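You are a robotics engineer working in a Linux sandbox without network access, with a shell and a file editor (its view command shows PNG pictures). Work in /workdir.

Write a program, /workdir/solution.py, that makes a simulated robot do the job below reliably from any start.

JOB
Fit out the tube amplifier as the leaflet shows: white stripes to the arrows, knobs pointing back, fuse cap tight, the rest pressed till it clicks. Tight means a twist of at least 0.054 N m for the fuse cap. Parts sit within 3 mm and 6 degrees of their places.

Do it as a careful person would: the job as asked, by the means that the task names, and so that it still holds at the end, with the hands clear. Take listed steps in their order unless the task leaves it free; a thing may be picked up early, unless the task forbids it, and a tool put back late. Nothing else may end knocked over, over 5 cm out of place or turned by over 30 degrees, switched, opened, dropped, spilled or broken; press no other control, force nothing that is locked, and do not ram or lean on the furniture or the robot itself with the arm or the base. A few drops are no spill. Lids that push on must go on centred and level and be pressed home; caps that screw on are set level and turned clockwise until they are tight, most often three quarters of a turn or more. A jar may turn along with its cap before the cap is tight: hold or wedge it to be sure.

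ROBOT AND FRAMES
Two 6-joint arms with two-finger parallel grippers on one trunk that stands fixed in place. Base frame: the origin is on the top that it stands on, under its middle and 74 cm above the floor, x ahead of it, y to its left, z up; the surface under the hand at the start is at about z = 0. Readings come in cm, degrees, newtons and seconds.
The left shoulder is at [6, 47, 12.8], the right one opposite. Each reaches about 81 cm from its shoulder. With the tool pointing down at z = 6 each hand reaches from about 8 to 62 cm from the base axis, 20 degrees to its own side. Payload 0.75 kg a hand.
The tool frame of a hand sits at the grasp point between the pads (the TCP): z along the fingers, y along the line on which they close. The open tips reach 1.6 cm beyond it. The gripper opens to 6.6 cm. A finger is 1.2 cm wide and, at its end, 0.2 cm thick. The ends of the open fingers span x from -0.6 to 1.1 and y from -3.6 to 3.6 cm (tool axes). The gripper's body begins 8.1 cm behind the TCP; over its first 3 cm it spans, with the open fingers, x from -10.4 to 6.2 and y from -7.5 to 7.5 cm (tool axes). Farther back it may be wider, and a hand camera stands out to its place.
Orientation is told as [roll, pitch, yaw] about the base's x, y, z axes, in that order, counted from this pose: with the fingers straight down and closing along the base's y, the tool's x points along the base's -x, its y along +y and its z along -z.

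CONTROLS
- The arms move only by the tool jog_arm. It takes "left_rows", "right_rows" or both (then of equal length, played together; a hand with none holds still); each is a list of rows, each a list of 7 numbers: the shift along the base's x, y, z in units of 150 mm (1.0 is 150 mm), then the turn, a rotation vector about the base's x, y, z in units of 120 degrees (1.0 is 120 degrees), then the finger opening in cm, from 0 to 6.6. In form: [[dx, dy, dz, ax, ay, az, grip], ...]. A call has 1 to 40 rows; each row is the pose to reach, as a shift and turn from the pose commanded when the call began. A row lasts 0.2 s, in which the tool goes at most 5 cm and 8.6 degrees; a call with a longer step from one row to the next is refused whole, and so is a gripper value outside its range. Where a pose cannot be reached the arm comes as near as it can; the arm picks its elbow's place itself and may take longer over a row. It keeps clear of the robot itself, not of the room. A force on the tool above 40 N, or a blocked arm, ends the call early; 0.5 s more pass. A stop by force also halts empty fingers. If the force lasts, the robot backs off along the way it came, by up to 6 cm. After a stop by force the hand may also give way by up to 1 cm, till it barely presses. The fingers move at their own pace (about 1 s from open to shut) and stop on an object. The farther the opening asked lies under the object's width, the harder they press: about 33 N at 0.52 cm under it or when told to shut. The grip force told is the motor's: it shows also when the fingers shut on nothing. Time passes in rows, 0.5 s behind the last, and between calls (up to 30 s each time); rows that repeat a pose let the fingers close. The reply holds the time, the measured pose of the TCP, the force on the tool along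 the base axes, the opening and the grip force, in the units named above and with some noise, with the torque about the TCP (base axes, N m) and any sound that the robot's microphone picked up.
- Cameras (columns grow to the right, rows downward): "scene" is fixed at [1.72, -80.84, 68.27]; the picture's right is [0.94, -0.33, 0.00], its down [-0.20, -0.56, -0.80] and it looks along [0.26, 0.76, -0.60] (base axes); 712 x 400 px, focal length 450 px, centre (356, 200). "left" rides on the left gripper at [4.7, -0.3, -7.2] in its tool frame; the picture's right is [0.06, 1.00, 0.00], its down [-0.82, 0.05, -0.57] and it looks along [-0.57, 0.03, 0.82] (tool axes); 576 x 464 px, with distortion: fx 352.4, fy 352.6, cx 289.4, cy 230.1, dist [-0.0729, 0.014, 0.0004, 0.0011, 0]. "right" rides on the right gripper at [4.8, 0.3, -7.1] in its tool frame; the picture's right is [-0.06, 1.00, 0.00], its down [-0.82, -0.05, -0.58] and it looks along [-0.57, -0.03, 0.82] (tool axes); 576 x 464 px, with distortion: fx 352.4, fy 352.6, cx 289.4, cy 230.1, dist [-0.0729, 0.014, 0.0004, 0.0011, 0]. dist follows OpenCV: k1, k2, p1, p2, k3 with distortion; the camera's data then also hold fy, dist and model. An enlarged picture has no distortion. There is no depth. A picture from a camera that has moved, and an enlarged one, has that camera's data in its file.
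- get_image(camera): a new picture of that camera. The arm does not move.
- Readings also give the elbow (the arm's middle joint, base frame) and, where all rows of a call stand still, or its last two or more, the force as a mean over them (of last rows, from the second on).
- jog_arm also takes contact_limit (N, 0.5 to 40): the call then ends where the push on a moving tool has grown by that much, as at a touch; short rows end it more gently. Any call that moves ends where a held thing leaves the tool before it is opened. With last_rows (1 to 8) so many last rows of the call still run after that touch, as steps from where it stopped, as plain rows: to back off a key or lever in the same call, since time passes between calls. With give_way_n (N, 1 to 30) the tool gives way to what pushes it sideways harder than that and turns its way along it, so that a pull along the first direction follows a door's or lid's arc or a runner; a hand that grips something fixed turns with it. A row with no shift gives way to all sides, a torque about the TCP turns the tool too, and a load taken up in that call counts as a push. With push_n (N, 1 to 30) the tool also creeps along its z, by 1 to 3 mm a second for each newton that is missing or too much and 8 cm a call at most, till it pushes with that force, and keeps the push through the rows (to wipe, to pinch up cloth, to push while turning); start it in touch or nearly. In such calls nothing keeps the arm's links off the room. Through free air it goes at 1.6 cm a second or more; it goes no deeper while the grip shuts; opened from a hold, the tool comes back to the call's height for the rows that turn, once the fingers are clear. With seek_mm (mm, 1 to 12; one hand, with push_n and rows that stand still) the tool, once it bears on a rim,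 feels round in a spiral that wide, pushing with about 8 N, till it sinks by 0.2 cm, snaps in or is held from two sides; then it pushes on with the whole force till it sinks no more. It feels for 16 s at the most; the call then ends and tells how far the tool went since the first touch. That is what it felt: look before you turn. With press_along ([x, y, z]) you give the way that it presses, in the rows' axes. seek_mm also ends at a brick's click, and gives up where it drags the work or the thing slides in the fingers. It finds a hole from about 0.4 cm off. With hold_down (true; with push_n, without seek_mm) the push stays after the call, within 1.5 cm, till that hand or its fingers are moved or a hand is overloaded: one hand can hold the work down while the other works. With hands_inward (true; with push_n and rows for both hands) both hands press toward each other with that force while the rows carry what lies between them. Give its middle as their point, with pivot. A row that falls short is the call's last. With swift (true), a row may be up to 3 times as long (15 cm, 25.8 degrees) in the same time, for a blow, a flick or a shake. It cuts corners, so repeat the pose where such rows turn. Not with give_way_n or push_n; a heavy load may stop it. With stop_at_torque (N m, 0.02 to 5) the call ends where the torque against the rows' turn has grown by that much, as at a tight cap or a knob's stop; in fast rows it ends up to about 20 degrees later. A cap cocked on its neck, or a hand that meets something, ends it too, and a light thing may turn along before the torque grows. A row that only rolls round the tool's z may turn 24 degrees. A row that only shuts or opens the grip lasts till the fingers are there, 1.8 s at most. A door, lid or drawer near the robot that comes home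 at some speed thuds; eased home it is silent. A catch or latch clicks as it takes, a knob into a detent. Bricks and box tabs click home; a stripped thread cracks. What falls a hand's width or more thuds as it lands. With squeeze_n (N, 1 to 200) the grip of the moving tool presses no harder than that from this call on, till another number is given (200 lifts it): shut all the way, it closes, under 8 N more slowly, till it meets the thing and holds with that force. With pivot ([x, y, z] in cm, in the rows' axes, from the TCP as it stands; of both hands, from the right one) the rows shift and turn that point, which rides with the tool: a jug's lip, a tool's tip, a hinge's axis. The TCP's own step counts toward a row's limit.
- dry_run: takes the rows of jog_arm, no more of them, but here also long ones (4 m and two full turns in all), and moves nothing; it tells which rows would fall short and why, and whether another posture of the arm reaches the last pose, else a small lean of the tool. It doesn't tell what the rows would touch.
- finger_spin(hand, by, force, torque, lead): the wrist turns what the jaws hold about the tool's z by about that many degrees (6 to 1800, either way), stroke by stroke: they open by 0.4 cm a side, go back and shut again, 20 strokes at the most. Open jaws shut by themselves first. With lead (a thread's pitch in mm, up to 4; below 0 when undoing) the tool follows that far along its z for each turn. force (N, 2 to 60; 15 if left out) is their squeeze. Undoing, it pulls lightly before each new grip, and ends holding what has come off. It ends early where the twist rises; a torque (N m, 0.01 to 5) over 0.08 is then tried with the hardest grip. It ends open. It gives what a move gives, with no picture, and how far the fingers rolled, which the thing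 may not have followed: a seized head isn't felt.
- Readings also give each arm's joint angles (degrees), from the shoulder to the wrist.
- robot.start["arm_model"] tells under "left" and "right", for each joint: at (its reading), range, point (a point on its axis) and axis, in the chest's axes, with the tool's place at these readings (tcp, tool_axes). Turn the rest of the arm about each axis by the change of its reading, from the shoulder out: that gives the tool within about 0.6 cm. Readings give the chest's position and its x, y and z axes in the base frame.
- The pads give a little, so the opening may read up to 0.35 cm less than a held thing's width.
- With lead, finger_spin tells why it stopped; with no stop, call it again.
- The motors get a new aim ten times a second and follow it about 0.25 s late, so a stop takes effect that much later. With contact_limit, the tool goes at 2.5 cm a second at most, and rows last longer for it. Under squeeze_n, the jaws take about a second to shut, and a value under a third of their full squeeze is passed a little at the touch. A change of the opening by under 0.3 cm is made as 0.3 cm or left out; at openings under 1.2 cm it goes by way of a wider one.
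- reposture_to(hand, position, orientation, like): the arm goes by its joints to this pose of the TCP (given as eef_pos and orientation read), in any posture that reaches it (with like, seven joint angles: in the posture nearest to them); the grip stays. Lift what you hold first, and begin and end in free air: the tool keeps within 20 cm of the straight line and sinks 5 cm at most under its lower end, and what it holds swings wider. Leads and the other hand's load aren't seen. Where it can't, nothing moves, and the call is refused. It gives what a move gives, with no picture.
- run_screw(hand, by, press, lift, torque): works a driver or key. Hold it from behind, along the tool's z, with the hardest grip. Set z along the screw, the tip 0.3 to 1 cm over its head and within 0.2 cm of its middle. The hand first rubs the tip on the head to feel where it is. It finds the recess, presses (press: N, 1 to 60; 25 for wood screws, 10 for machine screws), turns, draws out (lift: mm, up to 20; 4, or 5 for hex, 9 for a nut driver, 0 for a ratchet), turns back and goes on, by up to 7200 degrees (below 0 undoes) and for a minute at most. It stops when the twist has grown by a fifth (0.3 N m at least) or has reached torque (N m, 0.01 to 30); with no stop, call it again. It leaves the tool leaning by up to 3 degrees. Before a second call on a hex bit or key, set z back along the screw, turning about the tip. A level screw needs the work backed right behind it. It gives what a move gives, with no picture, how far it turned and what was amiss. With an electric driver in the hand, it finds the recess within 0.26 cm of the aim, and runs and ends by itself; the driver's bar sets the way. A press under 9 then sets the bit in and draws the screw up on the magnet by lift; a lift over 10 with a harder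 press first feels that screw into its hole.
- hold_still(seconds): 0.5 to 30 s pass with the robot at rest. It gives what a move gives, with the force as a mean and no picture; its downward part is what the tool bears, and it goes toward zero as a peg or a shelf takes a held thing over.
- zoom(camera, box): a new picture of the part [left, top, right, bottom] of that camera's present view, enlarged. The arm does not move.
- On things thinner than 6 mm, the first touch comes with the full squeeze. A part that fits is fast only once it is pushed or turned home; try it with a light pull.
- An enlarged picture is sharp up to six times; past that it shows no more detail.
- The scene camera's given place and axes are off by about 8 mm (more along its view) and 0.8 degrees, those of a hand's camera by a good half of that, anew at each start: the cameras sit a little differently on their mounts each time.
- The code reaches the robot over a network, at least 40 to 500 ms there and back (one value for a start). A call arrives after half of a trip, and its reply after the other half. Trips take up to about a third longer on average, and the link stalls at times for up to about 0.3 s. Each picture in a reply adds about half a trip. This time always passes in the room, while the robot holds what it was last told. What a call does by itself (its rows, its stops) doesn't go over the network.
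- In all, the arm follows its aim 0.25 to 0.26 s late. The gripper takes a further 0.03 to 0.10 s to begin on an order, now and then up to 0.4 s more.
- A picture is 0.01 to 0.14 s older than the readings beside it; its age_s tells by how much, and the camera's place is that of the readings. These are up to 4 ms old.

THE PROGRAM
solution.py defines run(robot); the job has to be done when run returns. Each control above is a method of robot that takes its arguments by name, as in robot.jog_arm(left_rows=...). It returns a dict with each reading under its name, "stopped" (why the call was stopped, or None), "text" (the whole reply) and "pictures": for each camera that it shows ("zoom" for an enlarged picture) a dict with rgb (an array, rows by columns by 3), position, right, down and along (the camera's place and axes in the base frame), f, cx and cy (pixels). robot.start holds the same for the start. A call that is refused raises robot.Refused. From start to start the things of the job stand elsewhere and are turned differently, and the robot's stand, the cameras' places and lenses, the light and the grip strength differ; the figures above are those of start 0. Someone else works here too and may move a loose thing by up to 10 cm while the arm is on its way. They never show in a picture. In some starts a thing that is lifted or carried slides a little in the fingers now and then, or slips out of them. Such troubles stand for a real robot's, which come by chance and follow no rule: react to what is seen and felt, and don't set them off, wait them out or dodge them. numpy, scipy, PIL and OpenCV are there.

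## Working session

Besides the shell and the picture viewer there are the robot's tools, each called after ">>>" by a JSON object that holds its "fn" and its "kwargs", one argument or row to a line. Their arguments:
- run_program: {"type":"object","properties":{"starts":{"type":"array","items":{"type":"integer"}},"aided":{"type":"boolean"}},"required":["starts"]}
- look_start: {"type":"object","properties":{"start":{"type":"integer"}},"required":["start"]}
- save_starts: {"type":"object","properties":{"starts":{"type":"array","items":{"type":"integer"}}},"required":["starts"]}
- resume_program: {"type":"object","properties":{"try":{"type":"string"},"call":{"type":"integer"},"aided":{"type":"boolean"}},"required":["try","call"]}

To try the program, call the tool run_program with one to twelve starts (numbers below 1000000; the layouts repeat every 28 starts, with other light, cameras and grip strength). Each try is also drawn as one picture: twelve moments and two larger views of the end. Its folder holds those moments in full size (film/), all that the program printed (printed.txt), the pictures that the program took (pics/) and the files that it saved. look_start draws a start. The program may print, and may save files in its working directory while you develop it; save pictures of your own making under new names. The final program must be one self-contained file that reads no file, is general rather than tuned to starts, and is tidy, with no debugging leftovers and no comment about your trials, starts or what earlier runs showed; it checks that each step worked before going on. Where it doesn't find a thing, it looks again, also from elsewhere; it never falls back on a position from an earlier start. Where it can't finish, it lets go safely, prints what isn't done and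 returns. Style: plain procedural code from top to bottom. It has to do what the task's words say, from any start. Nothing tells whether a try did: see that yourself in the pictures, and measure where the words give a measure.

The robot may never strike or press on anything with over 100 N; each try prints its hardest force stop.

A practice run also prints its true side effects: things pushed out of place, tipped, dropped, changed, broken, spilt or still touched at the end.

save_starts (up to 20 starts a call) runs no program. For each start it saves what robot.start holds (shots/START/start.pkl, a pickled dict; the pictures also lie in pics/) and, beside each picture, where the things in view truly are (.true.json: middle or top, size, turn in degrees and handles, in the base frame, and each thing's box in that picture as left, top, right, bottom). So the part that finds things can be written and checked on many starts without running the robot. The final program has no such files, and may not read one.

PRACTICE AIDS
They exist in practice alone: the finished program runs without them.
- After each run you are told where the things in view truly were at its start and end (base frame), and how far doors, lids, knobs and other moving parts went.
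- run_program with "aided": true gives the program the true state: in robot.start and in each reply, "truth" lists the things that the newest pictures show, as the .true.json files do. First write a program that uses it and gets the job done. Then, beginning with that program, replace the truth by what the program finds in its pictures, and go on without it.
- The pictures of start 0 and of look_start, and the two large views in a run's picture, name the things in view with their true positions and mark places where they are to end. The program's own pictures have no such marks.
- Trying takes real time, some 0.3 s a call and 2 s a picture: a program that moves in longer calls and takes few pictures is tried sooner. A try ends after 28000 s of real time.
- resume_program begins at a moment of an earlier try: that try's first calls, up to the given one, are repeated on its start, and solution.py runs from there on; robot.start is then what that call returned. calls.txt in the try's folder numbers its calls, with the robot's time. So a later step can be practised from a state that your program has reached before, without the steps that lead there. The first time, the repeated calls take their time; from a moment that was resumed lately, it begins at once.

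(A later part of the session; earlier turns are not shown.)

```bash
cd /workdir && cat src/01_geometry.py src/02_space.py
```

```text
"""Fit out the tube amplifier with two arms and their hand cameras.

The arms are first calibrated on the lettering of the chassis and the table is surveyed. Each part is
then found, picked up, passed to the other hand where reach or grasp ask for it, measured in the
fingers, pressed or screwed home and checked. Lengths are in cm, angles in radians, poses 4x4 matrices.
"""
import itertools

import cv2
import numpy as np
from scipy.sparse.csgraph import dijkstra
from scipy.spatial.transform import Rotation

DEG = np.pi / 180
X, Y, Z = 0, 1, 2
HANDS = ('left', 'right')
OTHER = {'left': 'right', 'right': 'left'}
RANDOM = np.random.default_rng(1)
cv2.setNumThreads(1)

world = {}  # all that is known about the robot and the table; filled in by begin()


class Setback(Exception):
    """A step did not work out; the message tells what was seen or felt."""


# ---------------------------------------------------------------- poses

def turn(axis, angle):
    """Rotation about a coordinate axis; an array of angles gives an array of poses."""
    angle = np.asarray(angle, float)
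    pose = np.zeros(angle.shape + (4, 4)) + np.eye(4)
    i, j = (axis + 1) % 3, (axis + 2) % 3
    pose[..., i, i] = pose[..., j, j] = np.cos(angle)
    pose[..., j, i] = np.sin(angle)
    pose[..., i, j] = -np.sin(angle)
    return pose


def shift(x, y, z):
    offset = np.stack(np.broadcast_arrays(x, y, z), -1)
    pose = np.zeros(offset.shape[:-1] + (4, 4)) + np.eye(4)
    pose[..., :3, 3] = offset
    return pose


def frame(rotation, origin):
    pose = np.zeros(np.shape(rotation)[:-2] + (4, 4)) + np.eye(4)
    pose[..., :3, :3] = rotation
    pose[..., :3, 3] = origin
    return pose


def inverse(pose):
    back = np.swapaxes(pose[..., :3, :3], -1, -2)
    return frame(back, -(back @ pose[..., :3, 3:])[..., 0])


def nudge(step):
    """Pose from six numbers: a rotation vector and a shift."""
    step = np.asarray(step, float)
    return frame(Rotation.from_rotvec(step[..., :3]).as_matrix(), step[..., 3:])


def rotation_vector(pose):
    return Rotation.from_matrix(pose[..., :3, :3]).as_rotvec()


def difference(a, b):
    """Rotation vector and shift, in base axes, that lead from pose a to pose b."""
    return np.concatenate([rotation_vector(b @ inverse(a)), b[..., :3, 3] - a[..., :3, 3]], -1)


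def apply(pose, points):
    """Points (n, 3) carried by one pose or by each of an array of poses."""
    points = np.asarray(points, float)
    if points.ndim == 1:
        return pose[..., :3, :3] @ points + pose[..., :3, 3]
    return points @ np.swapaxes(pose[..., :3, :3], -1, -2) + pose[..., None, :3, 3]


def length(vectors):
    return np.sqrt(np.square(vectors).sum(-1))


def unit(vectors):
    return vectors / np.maximum(length(vectors), 1e-9)[..., None]


def wrap(angle):
    return (angle + np.pi) % (2 * np.pi) - np.pi


def heading(vector):
    return np.arctan2(vector[..., Y], vector[..., X])


def angle_between(a, b):
    return np.arccos(np.clip((unit(a) * unit(b)).sum(-1), -1, 1))


def grid(*values):
    """All combinations of the values, as one flat array for each."""
    return [a.ravel() for a in np.meshgrid(*values, indexing='ij')]


def solve(residuals, size, rounds=6, outlier=2.0, start=None):
    """Robust Gauss-Newton fit of parameters with a unit normal prior; gives them and their covariance."""
    values = np.zeros(size) if start is None else start
    for _ in range(rounds):
        now = residuals(values)
        slope = np.array([residuals(values + 1e-3 * e) - now for e in np.eye(size)]).T / 1e-3
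        weight = 1 / (1 + (now / outlier) ** 2)
        normal = slope.T @ (slope * weight[:, None]) + np.eye(size)
        values = values - np.linalg.solve(normal, slope.T @ (weight * now) + values)
    return values, np.linalg.inv(normal)


# ---------------------------------------------------------------- kinematics

UPPER_ARM, ELBOW_STEP, FOREARM, HAND_LENGTH = 30.0, 5.955, 30.0, 19.97
SHOULDER = {'left': np.array([6, 47, 12.8]), 'right': np.array([6, -47, 12.8])}
JOINT_SIGN = {'left': np.array([-1, 1, 1, -1, 1, -1]), 'right': np.ones(6)}
JOINT_LOW = np.array([-150, -98, 16, -168, 12, -168]) * DEG
JOINT_HIGH = np.array([150, 66, 170, 168, 120, 168]) * DEG
JOINT_PLAY = np.array([0.22, 0.5, 0.45, 0.15, 0.13, 0.3]) * DEG
FINGERS_DOWN = turn(Y, np.pi)


def links(hand, q):
    """Poses of upper arm, forearm and tool as the motors would tell them."""
    upper = shift(*SHOULDER[hand]) @ turn(Z, q[..., 0]) @ turn(Y, q[..., 1])
    fore = upper @ shift(ELBOW_STEP, 0, UPPER_ARM) @ turn(Y, q[..., 2])
    wrist = fore @ shift(0, 0, FOREARM) @ turn(Z, q[..., 3]) @ turn(Y, q[..., 4]) @ turn(Z, q[..., 5])
    return upper, fore, wrist @ shift(0, 0, HAND_LENGTH)


def true_links(hand, q):
    arm = world[hand]
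    return [arm['base'] @ link for link in links(hand, q + arm['offset'])]


def tool_pose(hand, q=None):
    """Where the tool truly is at these joint readings, or now."""
    return true_links(hand, world[hand]['q'] if q is None else q)[2]


def joints_for(hand, pose):
    """Joint readings that bring the tool truly to the pose, and whether they are within reach."""
    pose = inverse(world[hand]['base']) @ pose
    wrist = pose[..., :3, 3] - HAND_LENGTH * pose[..., :3, 2] - SHOULDER[hand]
    upper, lean = np.hypot(UPPER_ARM, ELBOW_STEP), np.arctan2(ELBOW_STEP, UPPER_ARM)
    cosine = (length(wrist) ** 2 - upper ** 2 - FOREARM ** 2) / (2 * upper * FOREARM)
    bend = np.arccos(np.clip(cosine, -1, 1))
    waist = heading(wrist)
    shoulder = (np.arctan2(length(wrist[..., :2]), wrist[..., Z]) - lean
                - np.arctan2(FOREARM * np.sin(bend), upper + FOREARM * np.cos(bend)))
    rest = turn(Y, -shoulder - bend - lean) @ turn(Z, -waist) @ pose
    q = np.stack([waist, shoulder, bend + lean, heading(rest[..., :3, 2]), np.arccos(np.clip(rest[..., 2, 2], -1, 1)),
                  np.arctan2(rest[..., 2, 1], -rest[..., 2, 0])], -1) - world[hand]['offset']
    return q, (joint_margin(q) > 0) & (cosine < np.cos(12 * DEG))


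def joint_margin(q):
    return np.minimum(q - JOINT_LOW, JOINT_HIGH - q).min(-1)


def refine_joints(hand, q, told, precision):
    """Sharpen coarse joint readings with the finer tool pose that is told beside them."""
    def residuals(step):
        return difference(links(hand, q + step * 0.3 * DEG)[2], told) / np.repeat(precision, 3)
    return q + solve(residuals, 6, rounds=2, outlier=1e6)[0] * 0.3 * DEG


# ---------------------------------------------------------------- room to move

OPEN = 6.6
FINGER_TIP = 1.6
BODY_BALLS = np.array([(0, y, -9.5, 1.9) for y in range(-6, 7, 2)] + [
    (5, 0, -8.4, 1.3), (3, 0, -9.2, 1.3), (-8.8, -0.8, -11.3, 2.9), (-8.8, 0.8, -11.3, 2.9), (-5, 0, -12.5, 2),
    (0, 0, -12.5, 3.3), (0, 0, -16.5, 3)], float)
UPPER_BALLS = np.array([(0, 0, z, 4) for z in (5, 11, 17, 23, 29)], float)
FORE_BALLS = np.array([(0, 0, z, radius) for z, radius in ((30, 4.2), (26, 4), (22, 3.7), (17, 3.7), (12, 4), (6, 5), (0, 5.5))])
ARM_BALL_COUNT = len(FORE_BALLS) + len(UPPER_BALLS)
TABLE_LEFT, TABLE_BACK = 59, 72  # walls may stand right behind these edges


def finger_balls(opening):
    """Both fingers as balls (x, y, z, radius) in the tool frame."""
    height = np.array([0.15, 0.55, 1.1, 1.8, 2.7, 3.9, 5.3, 6.8, 8.4])
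    radius = np.array([0.15, 0.22, 0.32, 0.45, 0.6, 0.78, 0.95, 0.95, 0.9])
    across = np.minimum(0.6 + 0.33 * height, 2.75) - radius
    return np.vstack([np.c_[rail * across, side * (opening / 2 + 0.08 * height + radius), FINGER_TIP - height, radius]
                      [:4 if rail == 0 else None] for side in (-1, 1) for rail in (-1, 0, 1)])


def gripper_balls(opening):
    return np.vstack([finger_balls(opening), BODY_BALLS])


def carry(pose, balls):
    """Balls carried by one pose or by each of an array of poses."""
    centres = apply(pose, balls[:, :3])
    return np.concatenate([centres, np.broadcast_to(balls[:, 3:], centres.shape[:-1] + (1,))], -1)


def arm_balls(hand, q=None, opening=None, load=None):
    """An arm as balls in the base frame, the gripper's (and its load's) first."""
    upper, fore, tool = true_links(hand, world[hand]['q'] if q is None else q)
    front = gripper_balls(world[hand]['width'] if opening is None else opening)
    front = front if load is None else np.vstack([front, load])
    return np.concatenate([carry(tool, front), carry(fore, FORE_BALLS), carry(upper, UPPER_BALLS)], -2)


def box(pose, half):
    return {'pose': pose, 'into': inverse(pose), 'half': np.array(half, float), 'round': False}


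def cylinder(pose, radius, low, high):
    return dict(box(pose @ shift(0, 0, (low + high) / 2), (radius, radius, (high - low) / 2)), round=True)


def distance_to(solid, points):
    """Signed distance of points from a box or cylinder."""
    local = np.abs(points @ solid['into'][:3, :3].T + solid['into'][:3, 3])
    if solid['round']:
        local[..., X] = np.hypot(local[..., X], local[..., Y])
        local[..., Y] = -1e3
    local -= solid['half']
    x, y, z = local[..., X], local[..., Y], local[..., Z]
    outside = np.sqrt(np.maximum(x, 0) ** 2 + np.maximum(y, 0) ** 2 + np.maximum(z, 0) ** 2)
    return outside + np.minimum(np.maximum(np.maximum(x, y), z), 0)


def gap_to_solids(balls, solids, enough=4.0):
    """Least distance of each set of balls from the solids; more than `enough` is not told apart."""
    gap = np.full(balls.shape[:-1], enough)
    centres, radius = balls[..., :3].reshape(-1, 3), balls[..., 3].ravel()
    lowest = centres[:, Z] - radius - enough
    for solid in solids:
        extent = np.abs(solid['pose'][:3, :3]) @ solid['half']
        near = np.flatnonzero(lowest < solid['pose'][Z, 3] + extent[Z])
        for axis in (X, Y):
            near = near[np.abs(centres[near, axis] - solid['pose'][axis, 3]) < extent[axis] + radius[near] + enough]
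        gap.flat[near] = np.minimum(gap.flat[near], distance_to(solid, centres[near]) - radius[near])
    return gap.min(-1)


def gap_between(a, b):
    """Least distance between sets of balls; leading dimensions broadcast."""
    a, b = a.astype(np.float32), b.astype(np.float32)
    square = (np.square(a[..., :3]).sum(-1)[..., None] + np.square(b[..., :3]).sum(-1)[..., None, :]
              - 2 * a[..., :3] @ np.swapaxes(b[..., :3], -1, -2))
    return (np.sqrt(np.maximum(square, 0)) - a[..., 3, None] - b[..., None, :, 3]).min((-1, -2))


def robot_stand():
    """The arms' pedestals and the post between them."""
    solids = [cylinder(np.eye(4), 5, 0, 5.5), cylinder(np.eye(4), 4.2, 0, 13), cylinder(shift(-12, 0, 0), 9, 54, 76),
              cylinder(shift(0.5, 0, 11) @ turn(Y, -21 * DEG), 3.5, 0, 55)]
    for x, y, _ in SHOULDER.values():
        solids += [cylinder(shift(x, y, 0), 10.2, 0, 1), cylinder(shift(x, y, 0), 6.5, 0, 17)]
    return solids


def surroundings(without=()):
    """Everything on the table as boxes and cylinders, leaving out the given parts."""
    solids = robot_stand() + world['fixtures']
    for part in world['parts']:
        if part['holder'] is None and not any(part is other for other in without):
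            solids += part_solids(part['kind'], part['pose'])
    return solids


def load_of(hand):
    """The held part as balls in the tool frame, if there is one."""
    for part in world['parts']:
        if part['holder'] == hand:
            return carry(part['in_tool'], part_balls(part['kind']))
    return None


def clearance(hand, q, solids, opening=None, load=None, other=True):
    """Least distance of an arm from the solids, the table, itself and the other arm, for each row of q."""
    gaps = []
    for some in np.array_split(q.reshape(-1, 6), q.size // 1200 + 1):
        balls = arm_balls(hand, some, opening, load)
        front, _, behind = np.split(balls, [-ARM_BALL_COUNT, 2 - ARM_BALL_COUNT], axis=1)
        walls = np.minimum(np.minimum(TABLE_BACK - balls[..., X], TABLE_LEFT - balls[..., Y]), balls[..., Z])
        gap = np.minimum(gap_to_solids(balls[:, :-len(UPPER_BALLS)], solids), (walls - balls[..., 3]).min(-1))
        gap = np.minimum(gap, gap_between(front, behind))
        if other:
            gap = np.minimum(gap, gap_between(balls, arm_balls(OTHER[hand], load=load_of(OTHER[hand]))))
        gaps.append(gap)
    return np.concatenate(gaps).reshape(q.shape[:-1])
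```

```bash
cd /workdir && cat src/03_motion.py src/04_pictures.py
```

```text
# ---------------------------------------------------------------- motion

REST = np.array([0, -40, 110, 0, 100, 0]) * DEG
REST_ROWS = 4  # rows that the joints need to creep to their aim


def take_readings(reply):
    """Note where the arms are."""
    for hand in HANDS:
        arm = world[hand]
        q = np.array(reply[hand + '_joint angles'])[[0, 1, 3, 4, 5, 6]] * DEG * JOINT_SIGN[hand]
        told = frame(Rotation.from_euler('xyz', reply[hand + '_orientation'], degrees=True).as_matrix()
                     @ FINGERS_DOWN[:3, :3], reply[hand + '_eef_pos'])
        arm['q'] = refine_joints(hand, q, told, (0.05 * DEG, 0.01))
        arm['width'] = reply[hand + '_width']
        arm['force'] = np.array(reply[hand + '_force'])
    return reply


def command_for(hand, q, lead):
    """The pose to command so that the soft joints, sagging under the arm's weight, come to rest at q."""
    fore = q[..., 1] + q[..., 2]
    hand_reach = np.sin(fore) * np.cos(q[..., 4]) + np.cos(fore) * np.sin(q[..., 4]) * np.cos(q[..., 3])
    elbow = 0.55 * np.sin(fore) + 0.11 * hand_reach
    sag = np.zeros(q.shape)
    sag[..., 1], sag[..., 2] = elbow + np.sin(q[..., 1] + 0.2), elbow
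    return links(hand, q + lead - sag * DEG)[2]


def jog(hand, path, **options):
    """Command a list of joint positions, each joint leading by its play in the way that it goes."""
    arm = world[hand]
    leads = [arm['lead']]
    for step in np.diff([arm['q']] + list(path), axis=0):
        leads.append(np.clip(leads[-1] + 8 * step, -JOINT_PLAY, JOINT_PLAY))
    steps = difference(command_for(hand, arm['q'], arm['lead']), command_for(hand, np.array(path), leads[1:]))
    rows = np.c_[steps[:, 3:] / 15, steps[:, :3] / (120 * DEG), np.full(len(steps), arm['grip'])]
    reply = take_readings(world['robot'].jog_arm(**{hand + '_rows': rows.tolist()}, **options))
    arm['lead'] = np.clip(path[-1] + leads[-1] - arm['q'], -JOINT_PLAY, JOINT_PLAY) * (not reply['stopped'])
    return reply


def in_steps(hand, start, goal, stride):
    """Joint positions on the straight way from start (left out) to goal, at most a stride of the tool apart."""
    fine = start + (goal - start) * np.linspace(0, 1, 21)[:, None]
    tools = links(hand, fine)[2]
    steps = difference(tools[:-1], tools[1:])
    count = int(20 * max(length(steps[:, 3:]).max() / stride, length(steps[:, :3]).max() / (6.5 * DEG))) + 1
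    return start + (goal - start) * np.linspace(0, 1, count + 1)[1:, None]


def follow(hand, corners, stride=3.5):
    """Go through the joint positions in straight lines; a stop on the way is a setback."""
    for corner in corners:
        for _ in range(8):
            path = in_steps(hand, world[hand]['q'], corner, stride)
            reply = jog(hand, list(path[:24]) + [path[:24][-1]] * REST_ROWS)
            if reply['stopped']:
                raise Setback(f"the {hand} arm was stopped: {reply['stopped']}")
            if len(path) <= 24:
                break
        off = difference(tool_pose(hand), tool_pose(hand, corner))
        if length(off[:3]) > 8 * DEG or length(off[3:]) > 3.5:
            raise Setback(f'the {hand} arm fell short of its aim')


def way_is_clear(hand, start, goal, solids, margin):
    path, load = in_steps(hand, start, goal, 1.2), load_of(hand)
    return all(clearance(hand, some, solids, load=load).min() > margin for some in (path[len(path) // 12::6], path))


def find_way(hand, start, goal, margin=1.5):
    """Corners of a free way between two joint positions, through a roadmap whose edges are tried when needed."""
    solids, load, ends = surroundings(), load_of(hand), np.array([start, goal])
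    margins = np.minimum(margin, 0.8 * clearance(hand, ends, solids, load=load) - 0.02)
    if way_is_clear(hand, start, goal, solids, margin):
        return [goal]
    tools = tool_pose(hand, ends)[:, None]
    steps = np.array([2, 5, 10, 16])
    escapes = np.concatenate([shift(0, 0, steps) @ tools, tools @ shift(0, 0, -steps)], 1).reshape(-1, 4, 4)
    escapes, ok = joints_for(hand, escapes)
    share, spread = RANDOM.uniform(0, 1, (300, 1)).round(1), RANDOM.uniform(5, 40, (300, 1)) * DEG
    scatter = start + share * (goal - start) + spread * RANDOM.normal([0, -0.4, -0.2, 0, 0, 0], 0.7, (300, 6))
    nodes = np.vstack([escapes[ok], np.clip(scatter, JOINT_LOW, JOINT_HIGH)])
    nodes = np.vstack([ends, nodes[clearance(hand, nodes, solids, load=load) > margin + 0.2]])
    margins = np.r_[margins, np.full(len(nodes) - 2, margin)]
    cost = length((nodes[:, None] - nodes) * [2, 2, 1.5, 0.7, 0.7, 0.5]) ** 1.4 + 0.15
    tried = np.zeros(cost.shape, bool)
    for _ in range(150):
        before, route = dijkstra(cost, indices=1, return_predecessors=True)[1], [0]
        while route[-1] > -1 and route[-1] != 1:
            route.append(before[route[-1]])
        if route[-1] != 1:
            break
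        for a, b in zip(route, route[1:]):
            if not tried[a, b] and not way_is_clear(hand, nodes[a], nodes[b], solids, min(margins[a], margins[b])):
                cost[a, b] = cost[b, a] = np.inf
                break
            tried[a, b] = True
        else:
            return shortened(hand, list(nodes[route]), solids, margin)
    return None


def shortened(hand, corners, solids, margin):
    """The corners after the first, without those that can be cut."""
    kept = corners[:1]
    for corner, after in zip(corners[1:], corners[2:]):
        if not way_is_clear(hand, kept[-1], after, solids, margin):
            kept.append(corner)
    return kept[1:] + corners[-1:]


def travel(hand, goal):
    """Go to a joint position round whatever is in the way; the other arm makes room if it has to."""
    way = find_way(hand, world[hand]['q'], goal)
    if way is None and np.abs(world[OTHER[hand]]['q'] - REST).max() > 5 * DEG and goal is not REST:
        travel(OTHER[hand], REST)
        way = find_way(hand, world[hand]['q'], goal)
    if way is None:
        raise Setback(f'there is no free way for the {hand} arm')
    follow(hand, way)


def line_to(hand, goal, stride):
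    """Joint positions that lead the tool in a straight line from where it is to a pose."""
    start = tool_pose(hand)
    step = difference(start, goal)
    count = int(max(length(step[3:]) / stride, length(step[:3]) / (5 * DEG))) + 1
    share = np.linspace(0, 1, count + 1)[1:, None]
    poses = frame(nudge(step * share)[:, :3, :3] @ start[:3, :3], start[:3, 3] + step[3:] * share)
    path = joints_for(hand, poses)[0]
    if np.abs(np.diff(np.vstack([world[hand]['q'], path]), axis=0)).max() > 35 * DEG:
        raise Setback(f'the {hand} arm cannot go straight there')
    return list(path)


def glide(hand, goal, stride=1.5, **options):
    """Move the tool in a straight line."""
    path = line_to(hand, goal, stride)
    return jog(hand, path + path[-1:] * REST_ROWS, **options)


def settle(hand, goal, within=0.06, point=(0, 0, 0), tries=6):
    """Correct the tool's pose until a point that rides with it is where it should be; gives what is left."""
    for remaining in range(tries, -1, -1):
        now = tool_pose(hand)
        off = max(length(apply(goal, point) - apply(now, point)), 5 * length(difference(now, goal)[:3]))
        if off < within or remaining == 0:
            return off
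        glide(hand, goal)


def set_fingers(hand, opening, **options):
    """Open or shut the fingers and wait for them; gives the width that they reach."""
    world[hand]['grip'] = float(np.clip(opening, 0, OPEN))
    jog(hand, [world[hand]['q']] * 3, **options)
    return world[hand]['width']


# ---------------------------------------------------------------- pictures

def told_camera_pose(picture):
    axes = np.array([picture['right'], picture['down'], picture['along']]).T
    return frame(Rotation.from_matrix(axes).as_matrix(), picture['position'])


def camera_pose(hand, q):
    return tool_pose(hand, q) @ world[hand]['mount']


def project(picture, points, pose=None):
    """Pixels at which points in the base frame appear."""
    pose = picture['pose'] if pose is None else pose
    local = (np.asarray(points) - pose[:3, 3]) @ pose[:3, :3]
    depth = np.maximum(local[..., Z], 0.01)
    x, y = local[..., X] / depth, local[..., Y] / depth
    if 'dist' in picture:
        k1, k2, p1, p2, _ = picture['dist']
        square = np.minimum(x * x + y * y, 3)
        radial = 1 + k1 * square + k2 * square ** 2
        x, y = (x * radial + 2 * p1 * x * y + p2 * (square + 2 * x * x),
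                y * radial + 2 * p2 * x * y + p1 * (square + 2 * y * y))
    return np.stack([picture['cx'] + picture['f'] * x, picture['cy'] + picture.get('fy', picture['f']) * y], -1)


def inside(picture, pixels, border=1):
    height, width = picture['rgb'].shape[:2]
    return ((pixels[..., 0] >= border) & (pixels[..., 0] < width - 1 - border)
            & (pixels[..., 1] >= border) & (pixels[..., 1] < height - 1 - border))


def sample(image, pixels):
    """Image values at an array of pixel positions."""
    flat = np.clip(pixels, -9, 9999).reshape(-1, 2).astype(np.float32)
    padded = np.resize(flat, (len(flat) // 1024 + 1, 1024, 2))
    values = cv2.remap(image, padded, None, cv2.INTER_LINEAR, borderMode=cv2.BORDER_REPLICATE)
    return values.reshape((-1,) + image.shape[2:])[:len(flat)].reshape(pixels.shape[:-1] + image.shape[2:])


def take_picture(hand, around=None, radius=None):
    """A picture from a hand's camera, enlarged about a ball of the given centre and radius if there is one."""
    arm = world[hand]
    if around is None:
        picture = world['robot'].get_image(camera=hand)['pictures'][hand]
    else:
        pose = camera_pose(hand, arm['q'])
        size = np.array(arm['lens']['rgb'].shape[1::-1])
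        half = np.clip(arm['lens']['f'] * radius / length(around - pose[:3, 3]) / size[1], 1 / 12, 1 / 2) * size
        middle = np.clip(project(arm['lens'], around, pose), half, size - half)
        corners = np.r_[middle - half, middle + half].round().astype(int).tolist()
        picture = world['robot'].zoom(camera=hand, box=corners)['pictures']['zoom']
    told = told_camera_pose(picture) @ inverse(arm['told_mount'])
    arm['q'] = refine_joints(hand, arm['q'], told, (0.01 * DEG, 0.01))
    return dict(picture, hand=hand, q=arm['q'], pose=camera_pose(hand, arm['q']),
                stance={h: (world[h]['q'], world[h]['width']) for h in HANDS})


def cameras_looking(target, distance, slant, azimuth, roll):
    """Camera poses that have the target a little above the picture's middle, clear of the fingers."""
    return (shift(*target) @ turn(Z, azimuth) @ turn(Y, slant) @ shift(0, 0, distance) @ turn(Y, np.pi)
            @ turn(Z, roll) @ turn(X, -8 * DEG))


def viewpoints(hand, cameras, margin=2.0, other=True):
    """Those of the camera poses that the hand can take: their indices and joint positions."""
    q, ok = joints_for(hand, cameras @ inverse(world[hand]['mount']))
    index = np.flatnonzero(ok)
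    index = index[clearance(hand, q[index], surroundings(), OPEN, load_of(hand), other) > margin]
    return index, q[index]


def outline_mask(picture, balls, grow=0.0):
    """Pixels covered by the convex hull of some balls; those beside or behind the camera are left out."""
    pose = picture['pose']
    mask = np.zeros(picture['rgb'].shape[:2], np.uint8)
    angles = np.arange(0, 360, 30) * DEG
    sight = unit(balls[:, :3] - pose[:3, 3])
    across = unit(np.cross(sight, pose[:3, Y]))
    rims = balls[:, None, :3] + (balls[:, 3] + grow)[:, None, None] * (
        np.cos(angles)[:, None] * across[:, None] + np.sin(angles)[:, None] * np.cross(sight, across)[:, None])
    rims = rims[unit(rims - pose[:3, 3]) @ pose[:3, Z] > 0.3]
    if len(rims) > 2:
        cv2.fillConvexPoly(mask, cv2.convexHull(project(picture, rims).round().astype(np.int32)), 1)
    return mask > 0


def robot_mask(picture, grow=0.15):
    """Pixels in which the robot's fingers and arms hide the scene."""
    if 'robot' not in picture:
        picture['robot'] = np.zeros(picture['rgb'].shape[:2], bool)
        for hand, (q, width) in picture['stance'].items():
            fingers = np.split(carry(tool_pose(hand, q), finger_balls(width)), 2)
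            for finger in fingers:
                picture['robot'] |= outline_mask(picture, finger, grow)
            others = arm_balls(hand, q, width)[2 * len(fingers[0]):]
            for ball in others[len(BODY_BALLS) if hand == picture['hand'] else 0:]:
                picture['robot'] |= outline_mask(picture, ball[None], 1.0)
    return picture['robot']
```

```bash
cd /workdir && cat src/05_chassis.py src/06_setup.py
```

```text
# ---------------------------------------------------------------- the chassis
# Its frame lies on the table under its middle, x along it and y towards the back, where the transformers are.

DECK = 5.2
SOCKET_TOP = DECK + 1.35
OCTAL_SOCKETS = [(10, 7), (12.8, 0), (-0.4, 0), (6, 0)]
PREAMP_SOCKETS = [(-12.8, 0), (-6.8, 0)]
SHAFTS = [(-11.5, -6.4), (-4, -6.4)]
FUSE_HOLDER, PILOT_POST = (11.2, -6.6), (4, -6.6)
LABELS = [('PREAMP', -12.85, -2.1, 0.73), ('PREAMP', -6.825, -2.1, 0.73), ('POWER', -0.42, -2.79, 0.83),
          ('POWER', 5.97, -2.79, 0.83), ('RECTIFIER', 12.75, -2.79, 0.75), ('FILTER', 9.98, 4.225, 0.825),
          ('VOLUME', -11.54, -8.99, 0.833), ('TONE', -4.025, -8.99, 0.833), ('PILOT', 3.985, -8.99, 0.833),
          ('FUSE', 11.19, -8.99, 0.833)]
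LETTER_WIDTH = dict(A=72, C=72, E=66, F=61, I=27, L=61, M=83, N=72, O=77, P=66, R=72, S=66, T=61, U=72, V=66, W=94)
PLAN_SCALE = 20  # pixels per cm in the drawing of the deck


def lettering(word):
    """A word in bold capitals, 100 pixels to the em."""
    letters = []
    for letter in word:
        image = cv2.putText(np.zeros((130, 130), np.uint8), letter, (15, 100), cv2.FONT_HERSHEY_SIMPLEX, 3, 255, 15)
        x, y, w, h = cv2.boundingRect(image)
        side = 1 if letter in 'ATVW' else 7 if letter == 'I' else 5
        letters.append(np.pad(cv2.resize(image[y:y + h, x:x + w], (LETTER_WIDTH[letter] - 2 * side, 69)),
                              ((0, 0), (side, side))))
    return cv2.GaussianBlur(np.hstack(letters), (0, 0), 3)


def draw_deck():
    """The light marks on the deck from above; columns run along x and rows against y."""
    size = (32 * PLAN_SCALE + 1, 20 * PLAN_SCALE + 1)
    plan = np.zeros(size[::-1], np.uint8)

    def pixel(points):
        return np.array(points) * [PLAN_SCALE, -PLAN_SCALE] + [16 * PLAN_SCALE, 10 * PLAN_SCALE]

    def fill(points, shade=255):
        cv2.fillConvexPoly(plan, (pixel(points) * 16).round().astype(np.int32), shade, cv2.LINE_AA, 4)

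    def disc(centre, radius, shade):
        angles = np.arange(0, 360, 10) * DEG
        fill(np.add(centre, (radius - 0.03) * np.c_[np.cos(angles), np.sin(angles)]), shade)

    for word, x, y, em in LABELS:
        text, scale = lettering(word), em * PLAN_SCALE / 100
        place = np.c_[scale * np.eye(2), pixel((x, y)) - scale * (np.array(text.shape[::-1]) - 1) / 2]
        np.maximum(plan, cv2.warpAffine(text, place, size), out=plan)
    for (x, y), angle in itertools.product(SHAFTS, range(-120, 121, 30)):
        half, near, far = (0.04, 1.87, 2.2) if angle else (0.09, 1.84, 2.59)
        tick = [(-half, near, 0), (half, near, 0), (half, far, 0), (-half, far, 0)]
        fill(apply(shift(x - 0.015, y, 0) @ turn(Z, angle * DEG), tick)[:, :2])
    for x, y in OCTAL_SOCKETS:
        fill([(x - 0.33, y - 2.36), (x + 0.33, y - 2.36), (x, y - 1.79)])
        disc((x, y), 1.64, 230)
        disc((x, y), 0.48, 0)
        for angle in (22.5 + 45 * np.arange(8)) * DEG:
            disc((x + 0.8725 * np.cos(angle), y + 0.8725 * np.sin(angle)), 0.137, 0)
    for centre in PREAMP_SOCKETS:
        disc(centre, 1.23, 130)
        disc(centre, 0.7, 0)
    return cv2.GaussianBlur(plan.astype(np.float32), (0, 0), 0.9)


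def deck_marks(plan):
    """Pieces of the drawing that can be found again in pictures: their places and their patterns."""
    spots = [(x, y, DECK, 0.4 * em * len(word) if len(word) < 9 else 2.2, 0.4) for word, x, y, em in LABELS]
    spots += [(x, y, SOCKET_TOP, 1.15, 1.15) for x, y in OCTAL_SOCKETS]
    for x, y in SHAFTS:
        spots += [(x, y + 2.1, DECK, 1.35, 0.65), (x - 1.95, y, DECK, 0.45, 1.35), (x + 1.95, y, DECK, 0.45, 1.35)]
    marks = []
    for x, y, z, half_x, half_y in spots:
        size = (2 * int(half_x * PLAN_SCALE) + 1, 2 * int(half_y * PLAN_SCALE) + 1)
        marks.append((np.array([x, y, z]), cv2.getRectSubPix(plan, size, ((16 + x) * PLAN_SCALE, (10 - y) * PLAN_SCALE))))
    return marks


def from_above(picture, image, plane, half_size, scale, pose=None):
    """The image as seen square on to a plane, and which of its pixels are in the picture."""
    columns, rows = np.meshgrid(np.arange(-half_size[0], half_size[0] + 1), np.arange(half_size[1], -half_size[1] - 1, -1))
    pixels = project(picture, apply(plane, np.stack([columns, rows, 0 * rows], -1) / scale), pose)
    return sample(image, pixels), inside(picture, pixels)


def peak(scores):
    """Highest score and its position (column, row), to a fraction of a pixel; None on the border."""
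    row, column = np.unravel_index(scores.argmax(), scores.shape)
    if not (0 < row < scores.shape[0] - 1 and 0 < column < scores.shape[1] - 1):
        return scores.max(), None
    sides = np.array([scores[row, column - 1:column + 2], scores[row - 1:row + 2, column]])
    bend = np.minimum(sides[:, 0] - 2 * sides[:, 1] + sides[:, 2], -1e-9)
    return scores.max(), np.array([column, row]) + 0.5 * (sides[:, 0] - sides[:, 2]) / bend


def match_marks(picture, camera, search):
    """Marks of the deck and the pixels at which they are seen, for a camera pose in the chassis frame."""
    grey = picture['rgb'].astype(np.float32).mean(2)
    reach = int(search * PLAN_SCALE)
    places, pixels = [], []
    for place, pattern in world['marks']:
        half = np.array(pattern.shape[::-1]) // 2 + reach
        if not inside(picture, project(picture, place, camera), -search * picture['f'] / 25):
            continue
        patch, seen = from_above(picture, grey, shift(*place), half, PLAN_SCALE, camera)
        scores = cv2.matchTemplate(patch, pattern, cv2.TM_CCOEFF_NORMED)
        scores[cv2.matchTemplate(1 - seen.astype(np.float32), np.ones_like(pattern), cv2.TM_CCORR) > 0.5] = 0
        score, at = peak(scores)
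        if score > 0.62 and at is not None:
            places.append(place)
            pixels.append(project(picture, place + np.r_[(at - reach) * [1, -1], 0] / PLAN_SCALE, camera))
    return np.reshape(places, (-1, 3)), np.reshape(pixels, (-1, 2))


def fit_camera(picture, camera, places, pixels, doubt, noise):
    """The camera pose that explains the marks' pixels best, within a doubt (angle, distance) of the given one."""
    scale = np.repeat(doubt, 3)
    step = solve(lambda s: (project(picture, places, camera @ nudge(s * scale)) - pixels).ravel() / noise, 6)[0]
    return camera @ nudge(step * scale)


def read_marks(picture, camera, searches=(2.5, 0.8, 0.3)):
    """Close in on the deck's marks from a rough camera pose: gives the pose, the marks and their pixels."""
    for search in searches:
        places, pixels = match_marks(picture, camera, search)
        if len(places) < 4:
            return None
        misses = pixels - project(picture, places, camera)
        agree = length(misses[:, None] - misses) < 0.04 * picture['f']
        agree = agree[agree.sum(1).argmax()]
        noise = (0.4 + search) * picture['f'] / 350
        camera = fit_camera(picture, camera, places[agree], pixels[agree], (3 * DEG, 2), noise)
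    good = length(pixels - project(picture, places, camera)) < 1.2 * picture['f'] / 350
    return (camera, places[good], pixels[good]) if good.sum() >= 4 else None


def socket_discs(picture):
    """Places at which the picture shows something like the light disc of an octal socket."""
    scale, half, pose = 8, np.array([240, 240]), picture['pose']
    middle = pose[:3, 3] + pose[:3, Z] * (SOCKET_TOP - pose[Z, 3]) / min(pose[Z, Z], -0.3)
    plane = shift(middle[X], middle[Y], SOCKET_TOP)
    view, seen = from_above(picture, picture['rgb'].astype(np.float32).mean(2), plane, half, scale)
    light = np.log(cv2.GaussianBlur(view, (0, 0), 1) + 10)
    angles = np.arange(0, 360, 30) * DEG
    rims = [[np.roll(light, (radius * scale * way).round().astype(int), (0, 1)) for radius in (1.25, 2.1)]
            for way in np.c_[np.cos(angles), np.sin(angles)]]
    scores = cv2.GaussianBlur(np.sort([inner - outer for inner, outer in rims], 0)[1] * seen, (0, 0), 1.5)
    rows, columns = np.nonzero((scores > 0.12) & (scores == cv2.dilate(scores, np.ones((21, 21)))))
    best = np.argsort(-scores[rows, columns])[:6]
    return middle[:2] + (np.c_[columns, rows][best] - half) * [1, -1] / scale


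def guess_chassis(picture):
    """Chassis poses that put two or more sockets on discs in the picture, the likeliest first."""
    discs, sockets = socket_discs(picture), np.array(OCTAL_SOCKETS)
    guesses = []
    for (a, b), (c, d) in itertools.product(itertools.combinations(sockets, 2), itertools.permutations(discs, 2)):
        if abs(length(d - c) / length(b - a) - 1) < 0.12:
            pose = shift(*(c + d) / 2, 0) @ turn(Z, heading(d - c) - heading(b - a)) @ shift(*-(a + b) / 2, 0)
            misses = length(apply(pose, np.c_[sockets, np.zeros(4)])[:, None, :2] - discs).min(1)
            guesses.append((np.minimum(misses, 1.5).sum(), pose))
    return [pose for _, pose in sorted(guesses, key=lambda guess: guess[0])]


def find_chassis(pictures):
    """The chassis' pose from whichever of the pictures shows most of its marks, or None."""
    best, most = None, 7
    for picture in pictures:
        for guess in guess_chassis(picture)[:4]:
            found = read_marks(picture, inverse(guess) @ picture['pose'])
            if found is not None and len(found[1]) > most:
                best, most = level(picture['pose'] @ inverse(found[0]) @ shift(0, 0, DECK)), len(found[1])
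    return best


def level(pose):
    """The nearest pose that stands flat on the table."""
    return shift(pose[X, 3], pose[Y, 3], 0) @ turn(Z, heading(pose[:3, X]))


def calibrate(sightings):
    """Fit joint offsets, camera mounts, arm bases and the chassis' place to the marks seen; gives the misfit."""
    doubts = [np.array([1, 1, 1, 3, 3, 3]) * DEG, np.array([0.6 * DEG] * 3 + [0.35, 0.35, 0.8]),
              np.array([0.15 * DEG] * 3 + [0.1] * 3)]
    common_doubt, chassis_doubt = np.array([0.5 * DEG] * 2 + [0.5]), np.array([3 * DEG, 3, 3])
    chassis = world['chassis']

    def adopt(values):
        roll, pitch, height = values[36:39] * common_doubt
        for hand, own in zip(HANDS, values[:36].reshape(2, 3, 6) * doubts):
            arm, shoulder = world[hand], shift(*SHOULDER[hand])
            arm['offset'], arm['mount'] = own[0], arm['told_mount'] @ nudge(own[1])
            arm['base'] = nudge([roll, pitch, 0, 0, 0, height]) @ shoulder @ nudge(own[2]) @ inverse(shoulder)
        yaw, x, y = values[39:] * chassis_doubt
        world['chassis'] = chassis @ shift(x, y, 0) @ turn(Z, yaw)

    def residuals(values):
        adopt(values)
        misses = []
        for hand in HANDS:
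            own = [sighting for sighting in sightings if sighting[0]['hand'] == hand]
            cameras = inverse(world['chassis']) @ camera_pose(hand, np.reshape([p['q'] for p, _, _ in own], (-1, 6)))
            misses += [(project(picture, places, camera) - pixels).ravel() * 350 / picture['f'] / 0.4
                       for (picture, places, pixels), camera in zip(own, cameras)]
        return np.concatenate(misses)

    values = solve(residuals, 42, rounds=3, outlier=1e3)[0]
    values = solve(residuals, 42, rounds=4, start=values)[0]
    return 0.4 * np.percentile(np.abs(residuals(values)), 90)


def chassis_solids(chassis):
    solids = [box(chassis @ shift(0, 0, DECK / 2), (16, 10, DECK / 2)),
              box(chassis @ shift(-11.25, 6.9, 5.3), (3.9, 3, 5.3)), box(chassis @ shift(-0.4, 6.6, 6), (5, 3.3, 6))]
    posts = [(spot, 1.65, SOCKET_TOP) for spot in OCTAL_SOCKETS] + [(spot, 1.25, DECK + 0.8) for spot in PREAMP_SOCKETS]
    posts += [(spot, 0.35, DECK + 1.55) for spot in SHAFTS] + [(FUSE_HOLDER, 0.7, DECK + 2.05), (PILOT_POST, 0.6, DECK + 1)]
    return solids + [cylinder(chassis @ shift(x, y, 0), radius, DECK, top) for (x, y), radius, top in posts]


# ---------------------------------------------------------------- getting ready

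def begin(robot):
    """Start from the robot's own figures and from a table on which anything may stand."""
    world.clear()
    world.update(robot=robot, parts=[], marks=deck_marks(draw_deck()))
    world['fixtures'] = [box(shift(32, 0, 7), (26, 45, 7)), leaflet_solid(shift(40, 0, 0), 45)]
    for hand in HANDS:
        world[hand] = dict(base=np.eye(4), offset=np.zeros(6), lead=np.zeros(6), grip=OPEN,
                           lens=robot.start['pictures'][hand])
    take_readings(robot.start)
    for hand in HANDS:
        arm = world[hand]
        arm['mount'] = arm['told_mount'] = inverse(tool_pose(hand)) @ told_camera_pose(arm['lens'])


def leaflet_solid(foot, half_width):
    """The leaning leaflet, from the pose of its lower edge (x pointing away from the robot)."""
    return box(foot @ turn(Y, 35 * DEG) @ shift(1, 0, 16), (1, half_width, 16.5))


def look_down_on(hand, target, distance):
    """Bring a hand's camera over a place, as squarely as it can."""
    slant, azimuth, roll = grid(np.arange(0, 41, 10) * DEG, np.arange(0, 360, 45) * DEG, np.arange(0, 360, 20) * DEG)
    index, q = viewpoints(hand, cameras_looking(target, distance, slant, azimuth, roll))
    if len(index) == 0:
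        raise Setback(f'the {hand} camera cannot get over {np.round(target)}')
    travel(hand, q[np.argmin(8 * slant[index] + length(q - world[hand]['q']) + length(q - REST))])


def photograph_table(hand):
    side = np.sign(SHOULDER[hand][Y])
    pictures = []
    for x, y in ((24, 42), (46, 36), (46, 10), (26, 20), (26, 2), (6, 4), (8, 22)):
        look_down_on(hand, (x, side * y, 0), 37)
        pictures.append(take_picture(hand))
    travel(hand, REST)
    return pictures


def photograph_chassis(hand, count=8):
    """Pictures of the deck in postures that differ as much as they can."""
    slant, azimuth, roll, distance = RANDOM.uniform((0, 0, 0, 22), (52 * DEG, 2 * np.pi, 2 * np.pi, 36), (4000, 4)).T
    target = apply(world['chassis'], (0, -3, DECK))
    cameras = cameras_looking(target, distance, slant, azimuth, roll)
    cameras = cameras[apply(inverse(world['chassis']), cameras[:, :3, 3])[:, Y] < 8]
    q = viewpoints(hand, cameras, margin=3)[1]
    q = q[(joint_margin(q) > 6 * DEG) & (q[:, 4] > 25 * DEG)]
    weights, chosen = np.array([3, 2, 1.5, 1, 1.5, 0.7]), [q[0]]
    while len(chosen) < count:
        chosen.append(q[length((q[:, None] - chosen) * weights).min(1).argmax()])
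    pictures = []
    while chosen:
        travel(hand, chosen.pop(length(np.array(chosen) - world[hand]['q']).argmin()))
        pictures.append(take_picture(hand))
    travel(hand, REST)
    return pictures


def sightings_in(pictures):
    found = [(picture, read_marks(picture, inverse(world['chassis']) @ picture['pose'])) for picture in pictures]
    return [(picture, marks[1], marks[2]) for picture, marks in found if marks is not None]


def calibrate_on_chassis(overview):
    """Find the chassis and calibrate both arms on it; the overview pictures get their true poses."""
    world['chassis'] = find_chassis([p for p in overview if abs(p['pose'][Y, 3]) < 28 and p['pose'][X, 3] > 15])
    if world['chassis'] is None:
        raise Setback('the chassis is not to be seen')
    pictures = photograph_chassis('left') + photograph_chassis('right') + overview
    for _ in range(2):
        sightings = sightings_in(pictures)
        misfit = calibrate(sightings)
        for picture in pictures:
            picture['pose'] = camera_pose(picture['hand'], picture['q'])
    print(f'calibrated on {len(sightings)} pictures to {misfit:.2f} px')
    return pictures
```

```bash
cd /workdir && cat dev/build.sh dev/wrap.py dev/fake.py dev/data.py dev/e4.py dev/t16.py dev/mt.py
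```

```text
#!/bin/bash
# build.sh [experiment.py|-]  (no argument: the final program)
cd /workdir
cat src/*.py > dev/lib.py
if [ -z "$1" ]; then cp dev/lib.py solution.py; elif [ "$1" = "-" ]; then cat dev/lib.py dev/wrap.py > solution.py; else cat dev/lib.py "$1" dev/wrap.py > solution.py; fi
python3 -c "import ast;ast.parse(open('solution.py').read())" && wc -l solution.py


# ======== development harness ========
import pickle, time, traceback, os
np.set_printoptions(precision=2, suppress=True, linewidth=200)
LOG=[]; NOTES={}
def _strip(r): return {k:({c:{a:b for a,b in p.items() if a!='rgb'} for c,p in v.items()} if k=='pictures' else v) for k,v in r.items()}
class Proxy:
    def __init__(s,robot):
        s._r=robot; s.start=robot.start; s.Refused=robot.Refused; LOG.append(('start',{},_strip(robot.start))); s.truth={}
        s._note(robot.start)
    def _note(s,r): s.last=r
    def __getattr__(s,name):
        def call(**kw):
            try: r=getattr(s._r,name)(**kw)
            except s.Refused as e:
                print('REFUSED',name,str(e)[:300]); LOG.append((name,kw,str(e))); raise
            LOG.append((name,kw,_strip(r))); s._note(r)
            if name not in('get_image','zoom','dry_run'):
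                extra=[l for l in r['text'].split('\n') if l.strip() and not l.startswith(('left_','right_','chest','time_s','right joints','left joints'))]
                if extra or r['stopped']: print(f'  [{len(LOG)-1} {name}]',r['stopped'],' | '.join(extra)[:400])
            return r
        return call
def _clean(x):
    if isinstance(x,dict): return {k:_clean(v) for k,v in x.items() if k not in('robot','plan','marks') and not (isinstance(v,np.ndarray) and v.size>20000)}
    if isinstance(x,(list,tuple)): return [_clean(v) for v in x]
    return x
_main=globals().get('experiment') or run
def run(robot):
    t=time.process_time()
    try: _main(Proxy(robot))
    except Exception: print(traceback.format_exc()[-1500:])
    finally:
        pickle.dump((LOG,_clean(world),_clean(NOTES)),open('log.pkl','wb')); print('calls',len(LOG),'cpu %.0f'%(time.process_time()-t))
"""offline robots: Ideal (kinematics only) and Replay (recorded replies)"""
import pickle, cv2, glob, numpy as np, sys, time
sys.path.insert(0,'/workdir/dev')
import lib
from lib import *
np.set_printoptions(precision=2,suppress=True,linewidth=190)
def load(run):
    LOG,W,N=pickle.load(open(run+'/log.pkl','rb')); return LOG,W,N
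def rgbs(run):
    return sorted(f for f in glob.glob(run+'/pics/*.png') if not f.split('/')[-1].startswith('000_'))
def picfiles(run,LOG):
    F=sorted(rgbs(run),key=lambda f:int(f.split('/')[-1].split('_')[0])); I=[i for i,e in enumerate(LOG) if e[0] in('get_image','zoom') and isinstance(e[2],dict)]
    return dict(zip(I,F))
class Refused(Exception): pass
class Replay:
    Refused=Refused
    def __init__(s,run):
        s.LOG,s.W,s.N=load(run); s.i=0; s.F=picfiles(run,s.LOG); s.start=s.LOG[0][2]
        for c,p in s.start['pictures'].items():
            f=glob.glob(f'{run}/pics/000_{c}.png'); p['rgb']=cv2.imread(f[0])[:,:,::-1].copy() if f else np.zeros((464,576,3),np.uint8)
    def reply(s,i):
        r=s.LOG[i][2]
        if i in s.F: r=dict(r,pictures={c:dict(p,rgb=cv2.imread(s.F[i])[:,:,::-1].copy()) for c,p in r['pictures'].items()})
        return r
    def __getattr__(s,name):
        def call(**kw):
            s.i+=1
            if s.i>=len(s.LOG) or s.LOG[s.i][0]!=name: raise SystemExit(f'replay diverges at {s.i}: {name}')
            if isinstance(s.LOG[s.i][2],str): raise Refused(s.LOG[s.i][2])
            return s.reply(s.i)
        return call
    def restore(s):
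        """calibrated world as at the end of the run"""
        begin(s)
        for k,v in s.W.items():
            if k in HANDS: world[k].update({a:b for a,b in v.items() if a!='lens'})
            else: world[k]=v
    def picture(s,i):
        j=i
        while s.LOG[j][0] in('get_image','zoom','dry_run') or isinstance(s.LOG[j][2],str): j-=1
        take_readings(s.LOG[j][2]); s.i=i-1; e=s.LOG[i]
        p=take_picture(e[1]['camera']) if e[0]=='get_image' else take_picture(e[1]['camera'],np.zeros(3),1)
        p['index']=i; return p
class Ideal:
    Refused=Refused
    def __init__(s,n=0):
        s.start=pickle.load(open(f'/workdir/shots/{n}/start.pkl','rb')); s.state=dict(s.start); s.calls=0; s.rows=0
    def jog_arm(s,**kw):
        s.calls+=1
        for h in HANDS:
            rows=kw.get(h+'_rows')
            if not rows: continue
            R=np.array([[0]*7]+rows); s.rows+=len(rows); assert len(rows)<=40
            rot=Rotation.from_rotvec(R[:,3:6]*120*DEG)
            assert length(np.diff(R[:,:3],axis=0)).max()*15<=5 and (rot[1:]*rot[:-1].inv()).magnitude().max()<8.6*DEG,'step too long'
            T=links(h,world[h]['q'])[2]; T=frame(rot[-1].as_matrix()@T[:3,:3],T[:3,3]+R[-1,:3]*15)
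            q=joints_for(h,T)[0]; q7=np.insert(q*JOINT_SIGN[h]/DEG,2,0)
            s.state.update({h+'_joint angles':q7,h+'_eef_pos':T[:3,3],h+'_orientation':Rotation.from_matrix((T@FINGERS_DOWN)[:3,:3]).as_euler('xyz',degrees=True),h+'_width':R[-1,6]})
        return dict(s.state,stopped=None)
    def get_image(s,camera):
        C=camera_pose(camera,world[camera]['q'])
        return {'pictures':{camera:dict(s.start['pictures'][camera],position=C[:3,3],right=C[:3,0],down=C[:3,1],along=C[:3,2])}}
from fake import *
RUNS=['013_start0','013_start3']+['014_start%d'%n for n in (1,4,6,9,11,12,21,22,24)]
KIND={'fil':'capacitor','bro':'rectifier','bla':'power','sma':'preamp','tub':'shield','fus':'cap','pil':'jewel','poi':'knob','gla':'fuse','dri':'block','amp':'amp'}
def opened(run):
    r=Replay('/workdir/runs/'+run); r.restore(); T=r.N['truth']
    ch=[t for t in T if 'chassis' in t['name']][0]
    W=world['chassis']@inverse(shift(*ch['centre'][:2],0)@turn(Z,ch['yaw']*DEG))
    for t in T: t['at']=apply(W,t['centre']); t['kind']='leaflet' if 'leaf' in t['name'] else KIND[t['name'][:3]]
    return r,T
def experiment(robot):
    begin(robot)
    for h in HANDS: travel(h,REST)
    ov=photograph_table('left')+photograph_table('right')
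    pics=calibrate_on_chassis(ov)
    T={}
    for e in LOG:
        if isinstance(e[2],dict):
            for t in e[2].get('truth') or []:
                if not any(k[0]==t['name'] and length(np.array(k[1])-t['centre'])<1 for k in T): T[t['name'],tuple(t['centre'])]=t
    ch=[t for t in T.values() if 'chassis' in t['name']][0]
    print('chassis',world['chassis'][:2,3],heading(world['chassis'][:3,0])/DEG,ch['centre'],ch['yaw'],len(T))
    NOTES['truth']=list(T.values())
    lf=[t for t in T.values() if 'leaflet' in t['name']][0]
    world['fixtures']=chassis_solids(world['chassis'])+[box(shift(32,0,0),(30,60,5))]+[cylinder(shift(*t['centre']),3,-6,6) for t in T.values() if t['tilt']<30 and 5<t['size'][2]<12.5 and t['size'][0]<5]+[box(shift(0,0,0),(1,1,1)),leaflet_solid(shift(lf['centre'][0]-11,0,0),45)]
    for h in HANDS:
        ts=[t for t in T.values() if max(t['size'])<13 and (t['centre'][1]>0)==(h=='left')]
        ts.sort(key=lambda t:heading(np.array(t['centre'])-SHOULDER[h]))
        for t in ts:
            try:
                look_down_on(h,t['centre'],20); take_picture(h,np.array(t['centre']),max(t['size'])/2+2)
                NOTES.setdefault('close',[]).append((len(LOG)-1,t))
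                sl,az,ro=grid(np.array([35,45,55])*DEG,np.arange(0,360,20)*DEG,np.arange(0,360,20)*DEG)
                ix,q=viewpoints(h,cameras_looking(t['centre'],22,sl,az,ro))
                cam=camera_pose(h,q)[:,:3,3]; pts=np.array(t['centre'])+(cam-t['centre'])[:,None]*np.linspace(.1,1,12)[:,None]
                ok=gap_to_solids(np.concatenate([pts,0*pts[...,:1]],-1),chassis_solids(world['chassis']))>1
                if ok.any():
                    ix,q=ix[ok],q[ok]; travel(h,q[np.argmin(length(q-world[h]['q'])-3*sl[ix])]); take_picture(h,np.array(t['centre']),max(t['size'])/2+2)
                    NOTES.setdefault('oblique',[]).append((len(LOG)-1,t))
            except Setback as e: print(e)
        travel(h,REST)
from data import *
def tips(h,Q):
    im=np.percentile([p['rgb'].mean(2) for p in Q],75,axis=0).astype(np.float32); p=dict(Q[0],pose=world[h]['mount']); out=[]
    ys=np.arange(2.6,4.0,.01); xs=np.arange(0.2,1.6,.01)
    for s in(-1,1):
        Xg,Yg=np.meshgrid(np.linspace(.25,.5,6),ys); g=sample(im,project(p,np.stack([Xg,s*Yg,Xg*0+1.6],-1))).mean(1)
        d=-np.gradient(cv2.GaussianBlur(g,(0,0),3).ravel()); y=ys[d.argmax()]
        Yg,Xg=np.meshgrid(y+np.linspace(.1,.25,6),xs); g=sample(im,project(p,np.stack([Xg,s*Yg,Xg*0+1.6],-1))).mean(1)
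        d=np.gradient(cv2.GaussianBlur(g,(0,0),3).ravel()); out.append((xs[d.argmax()],s*y,1.6))
    return np.array(out),project(p,np.array(out))
import lib
for run in RUNS:
    r,T=opened(run); P=[r.picture(i) for i in list(r.F)[:30]]; S=sightings_in(P)
    osolve=lib.solve; keep={}
    tp={h:tips(h,[p for p in P if p['hand']==h]) for h in HANDS}
    def spy(res,size,**kw):
        def res2(v):
            a=res(v); keep['a']=a
            if not keep.get('on'): return a
            return np.r_[a,np.concatenate([(project(world[h]['lens'],[(.85,-3.3,1.6),(.85,3.3,1.6)],world[h]['mount'])-tp[h][1]).ravel()/.05 for h in HANDS])]
        kw['outlier']=1e3
        v,c=osolve(res2,size,**kw); keep['c']=c; res2(v); return v,c
    lib.solve=spy; m0=calibrate(S); chi0=np.minimum(keep['a']**2,16).sum(); sd=np.sqrt(np.diag(keep['c']))[9:12]*[.35,.35,.8]
    keep['on']=1; m1=calibrate(S); chi1=np.minimum(keep['a']**2,16).sum(); lib.solve=osolve
    print(run[9:],*[f"{h[0]} x{tp[h][0][:,0]} y{tp[h][0][:,1].mean():.2f} w{np.ptp(tp[h][0][:,1]):.2f}" for h in HANDS],f'{m0:.2f} {m1:.2f} chi {chi0:.0f} {chi1:.0f} n{len(keep["a"])}',sd*10)
import sys, cv2, numpy as np
# usage: mt.py out cols [-r] [-s scale] files
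a=sys.argv[1:]; out=a[0]; cols=int(a[1]); a=a[2:]
rot=False; sc=1
while a[0].startswith('-'):
    if a[0]=='-r': rot=True; a=a[1:]
    elif a[0]=='-s': sc=float(a[1]); a=a[2:]
ims=[cv2.imread(f) for f in a]
if rot: ims=[i[::-1,::-1] for i in ims]
if sc!=1: ims=[cv2.resize(i,None,fx=sc,fy=sc,interpolation=cv2.INTER_AREA if sc<1 else cv2.INTER_CUBIC) for i in ims]
H=max(i.shape[0] for i in ims); W=max(i.shape[1] for i in ims)
rows=(len(ims)+cols-1)//cols
M=np.zeros((rows*H,cols*W,3),np.uint8)
for k,i in enumerate(ims):
    y,x=k//cols*H,k%cols*W
    M[y:y+i.shape[0],x:x+i.shape[1]]=i
    cv2.putText(M,a[k].split('/')[-1][:-4],(x+3,y+14),0,0.5,(0,255,255),1)
cv2.imwrite(out,M)
```

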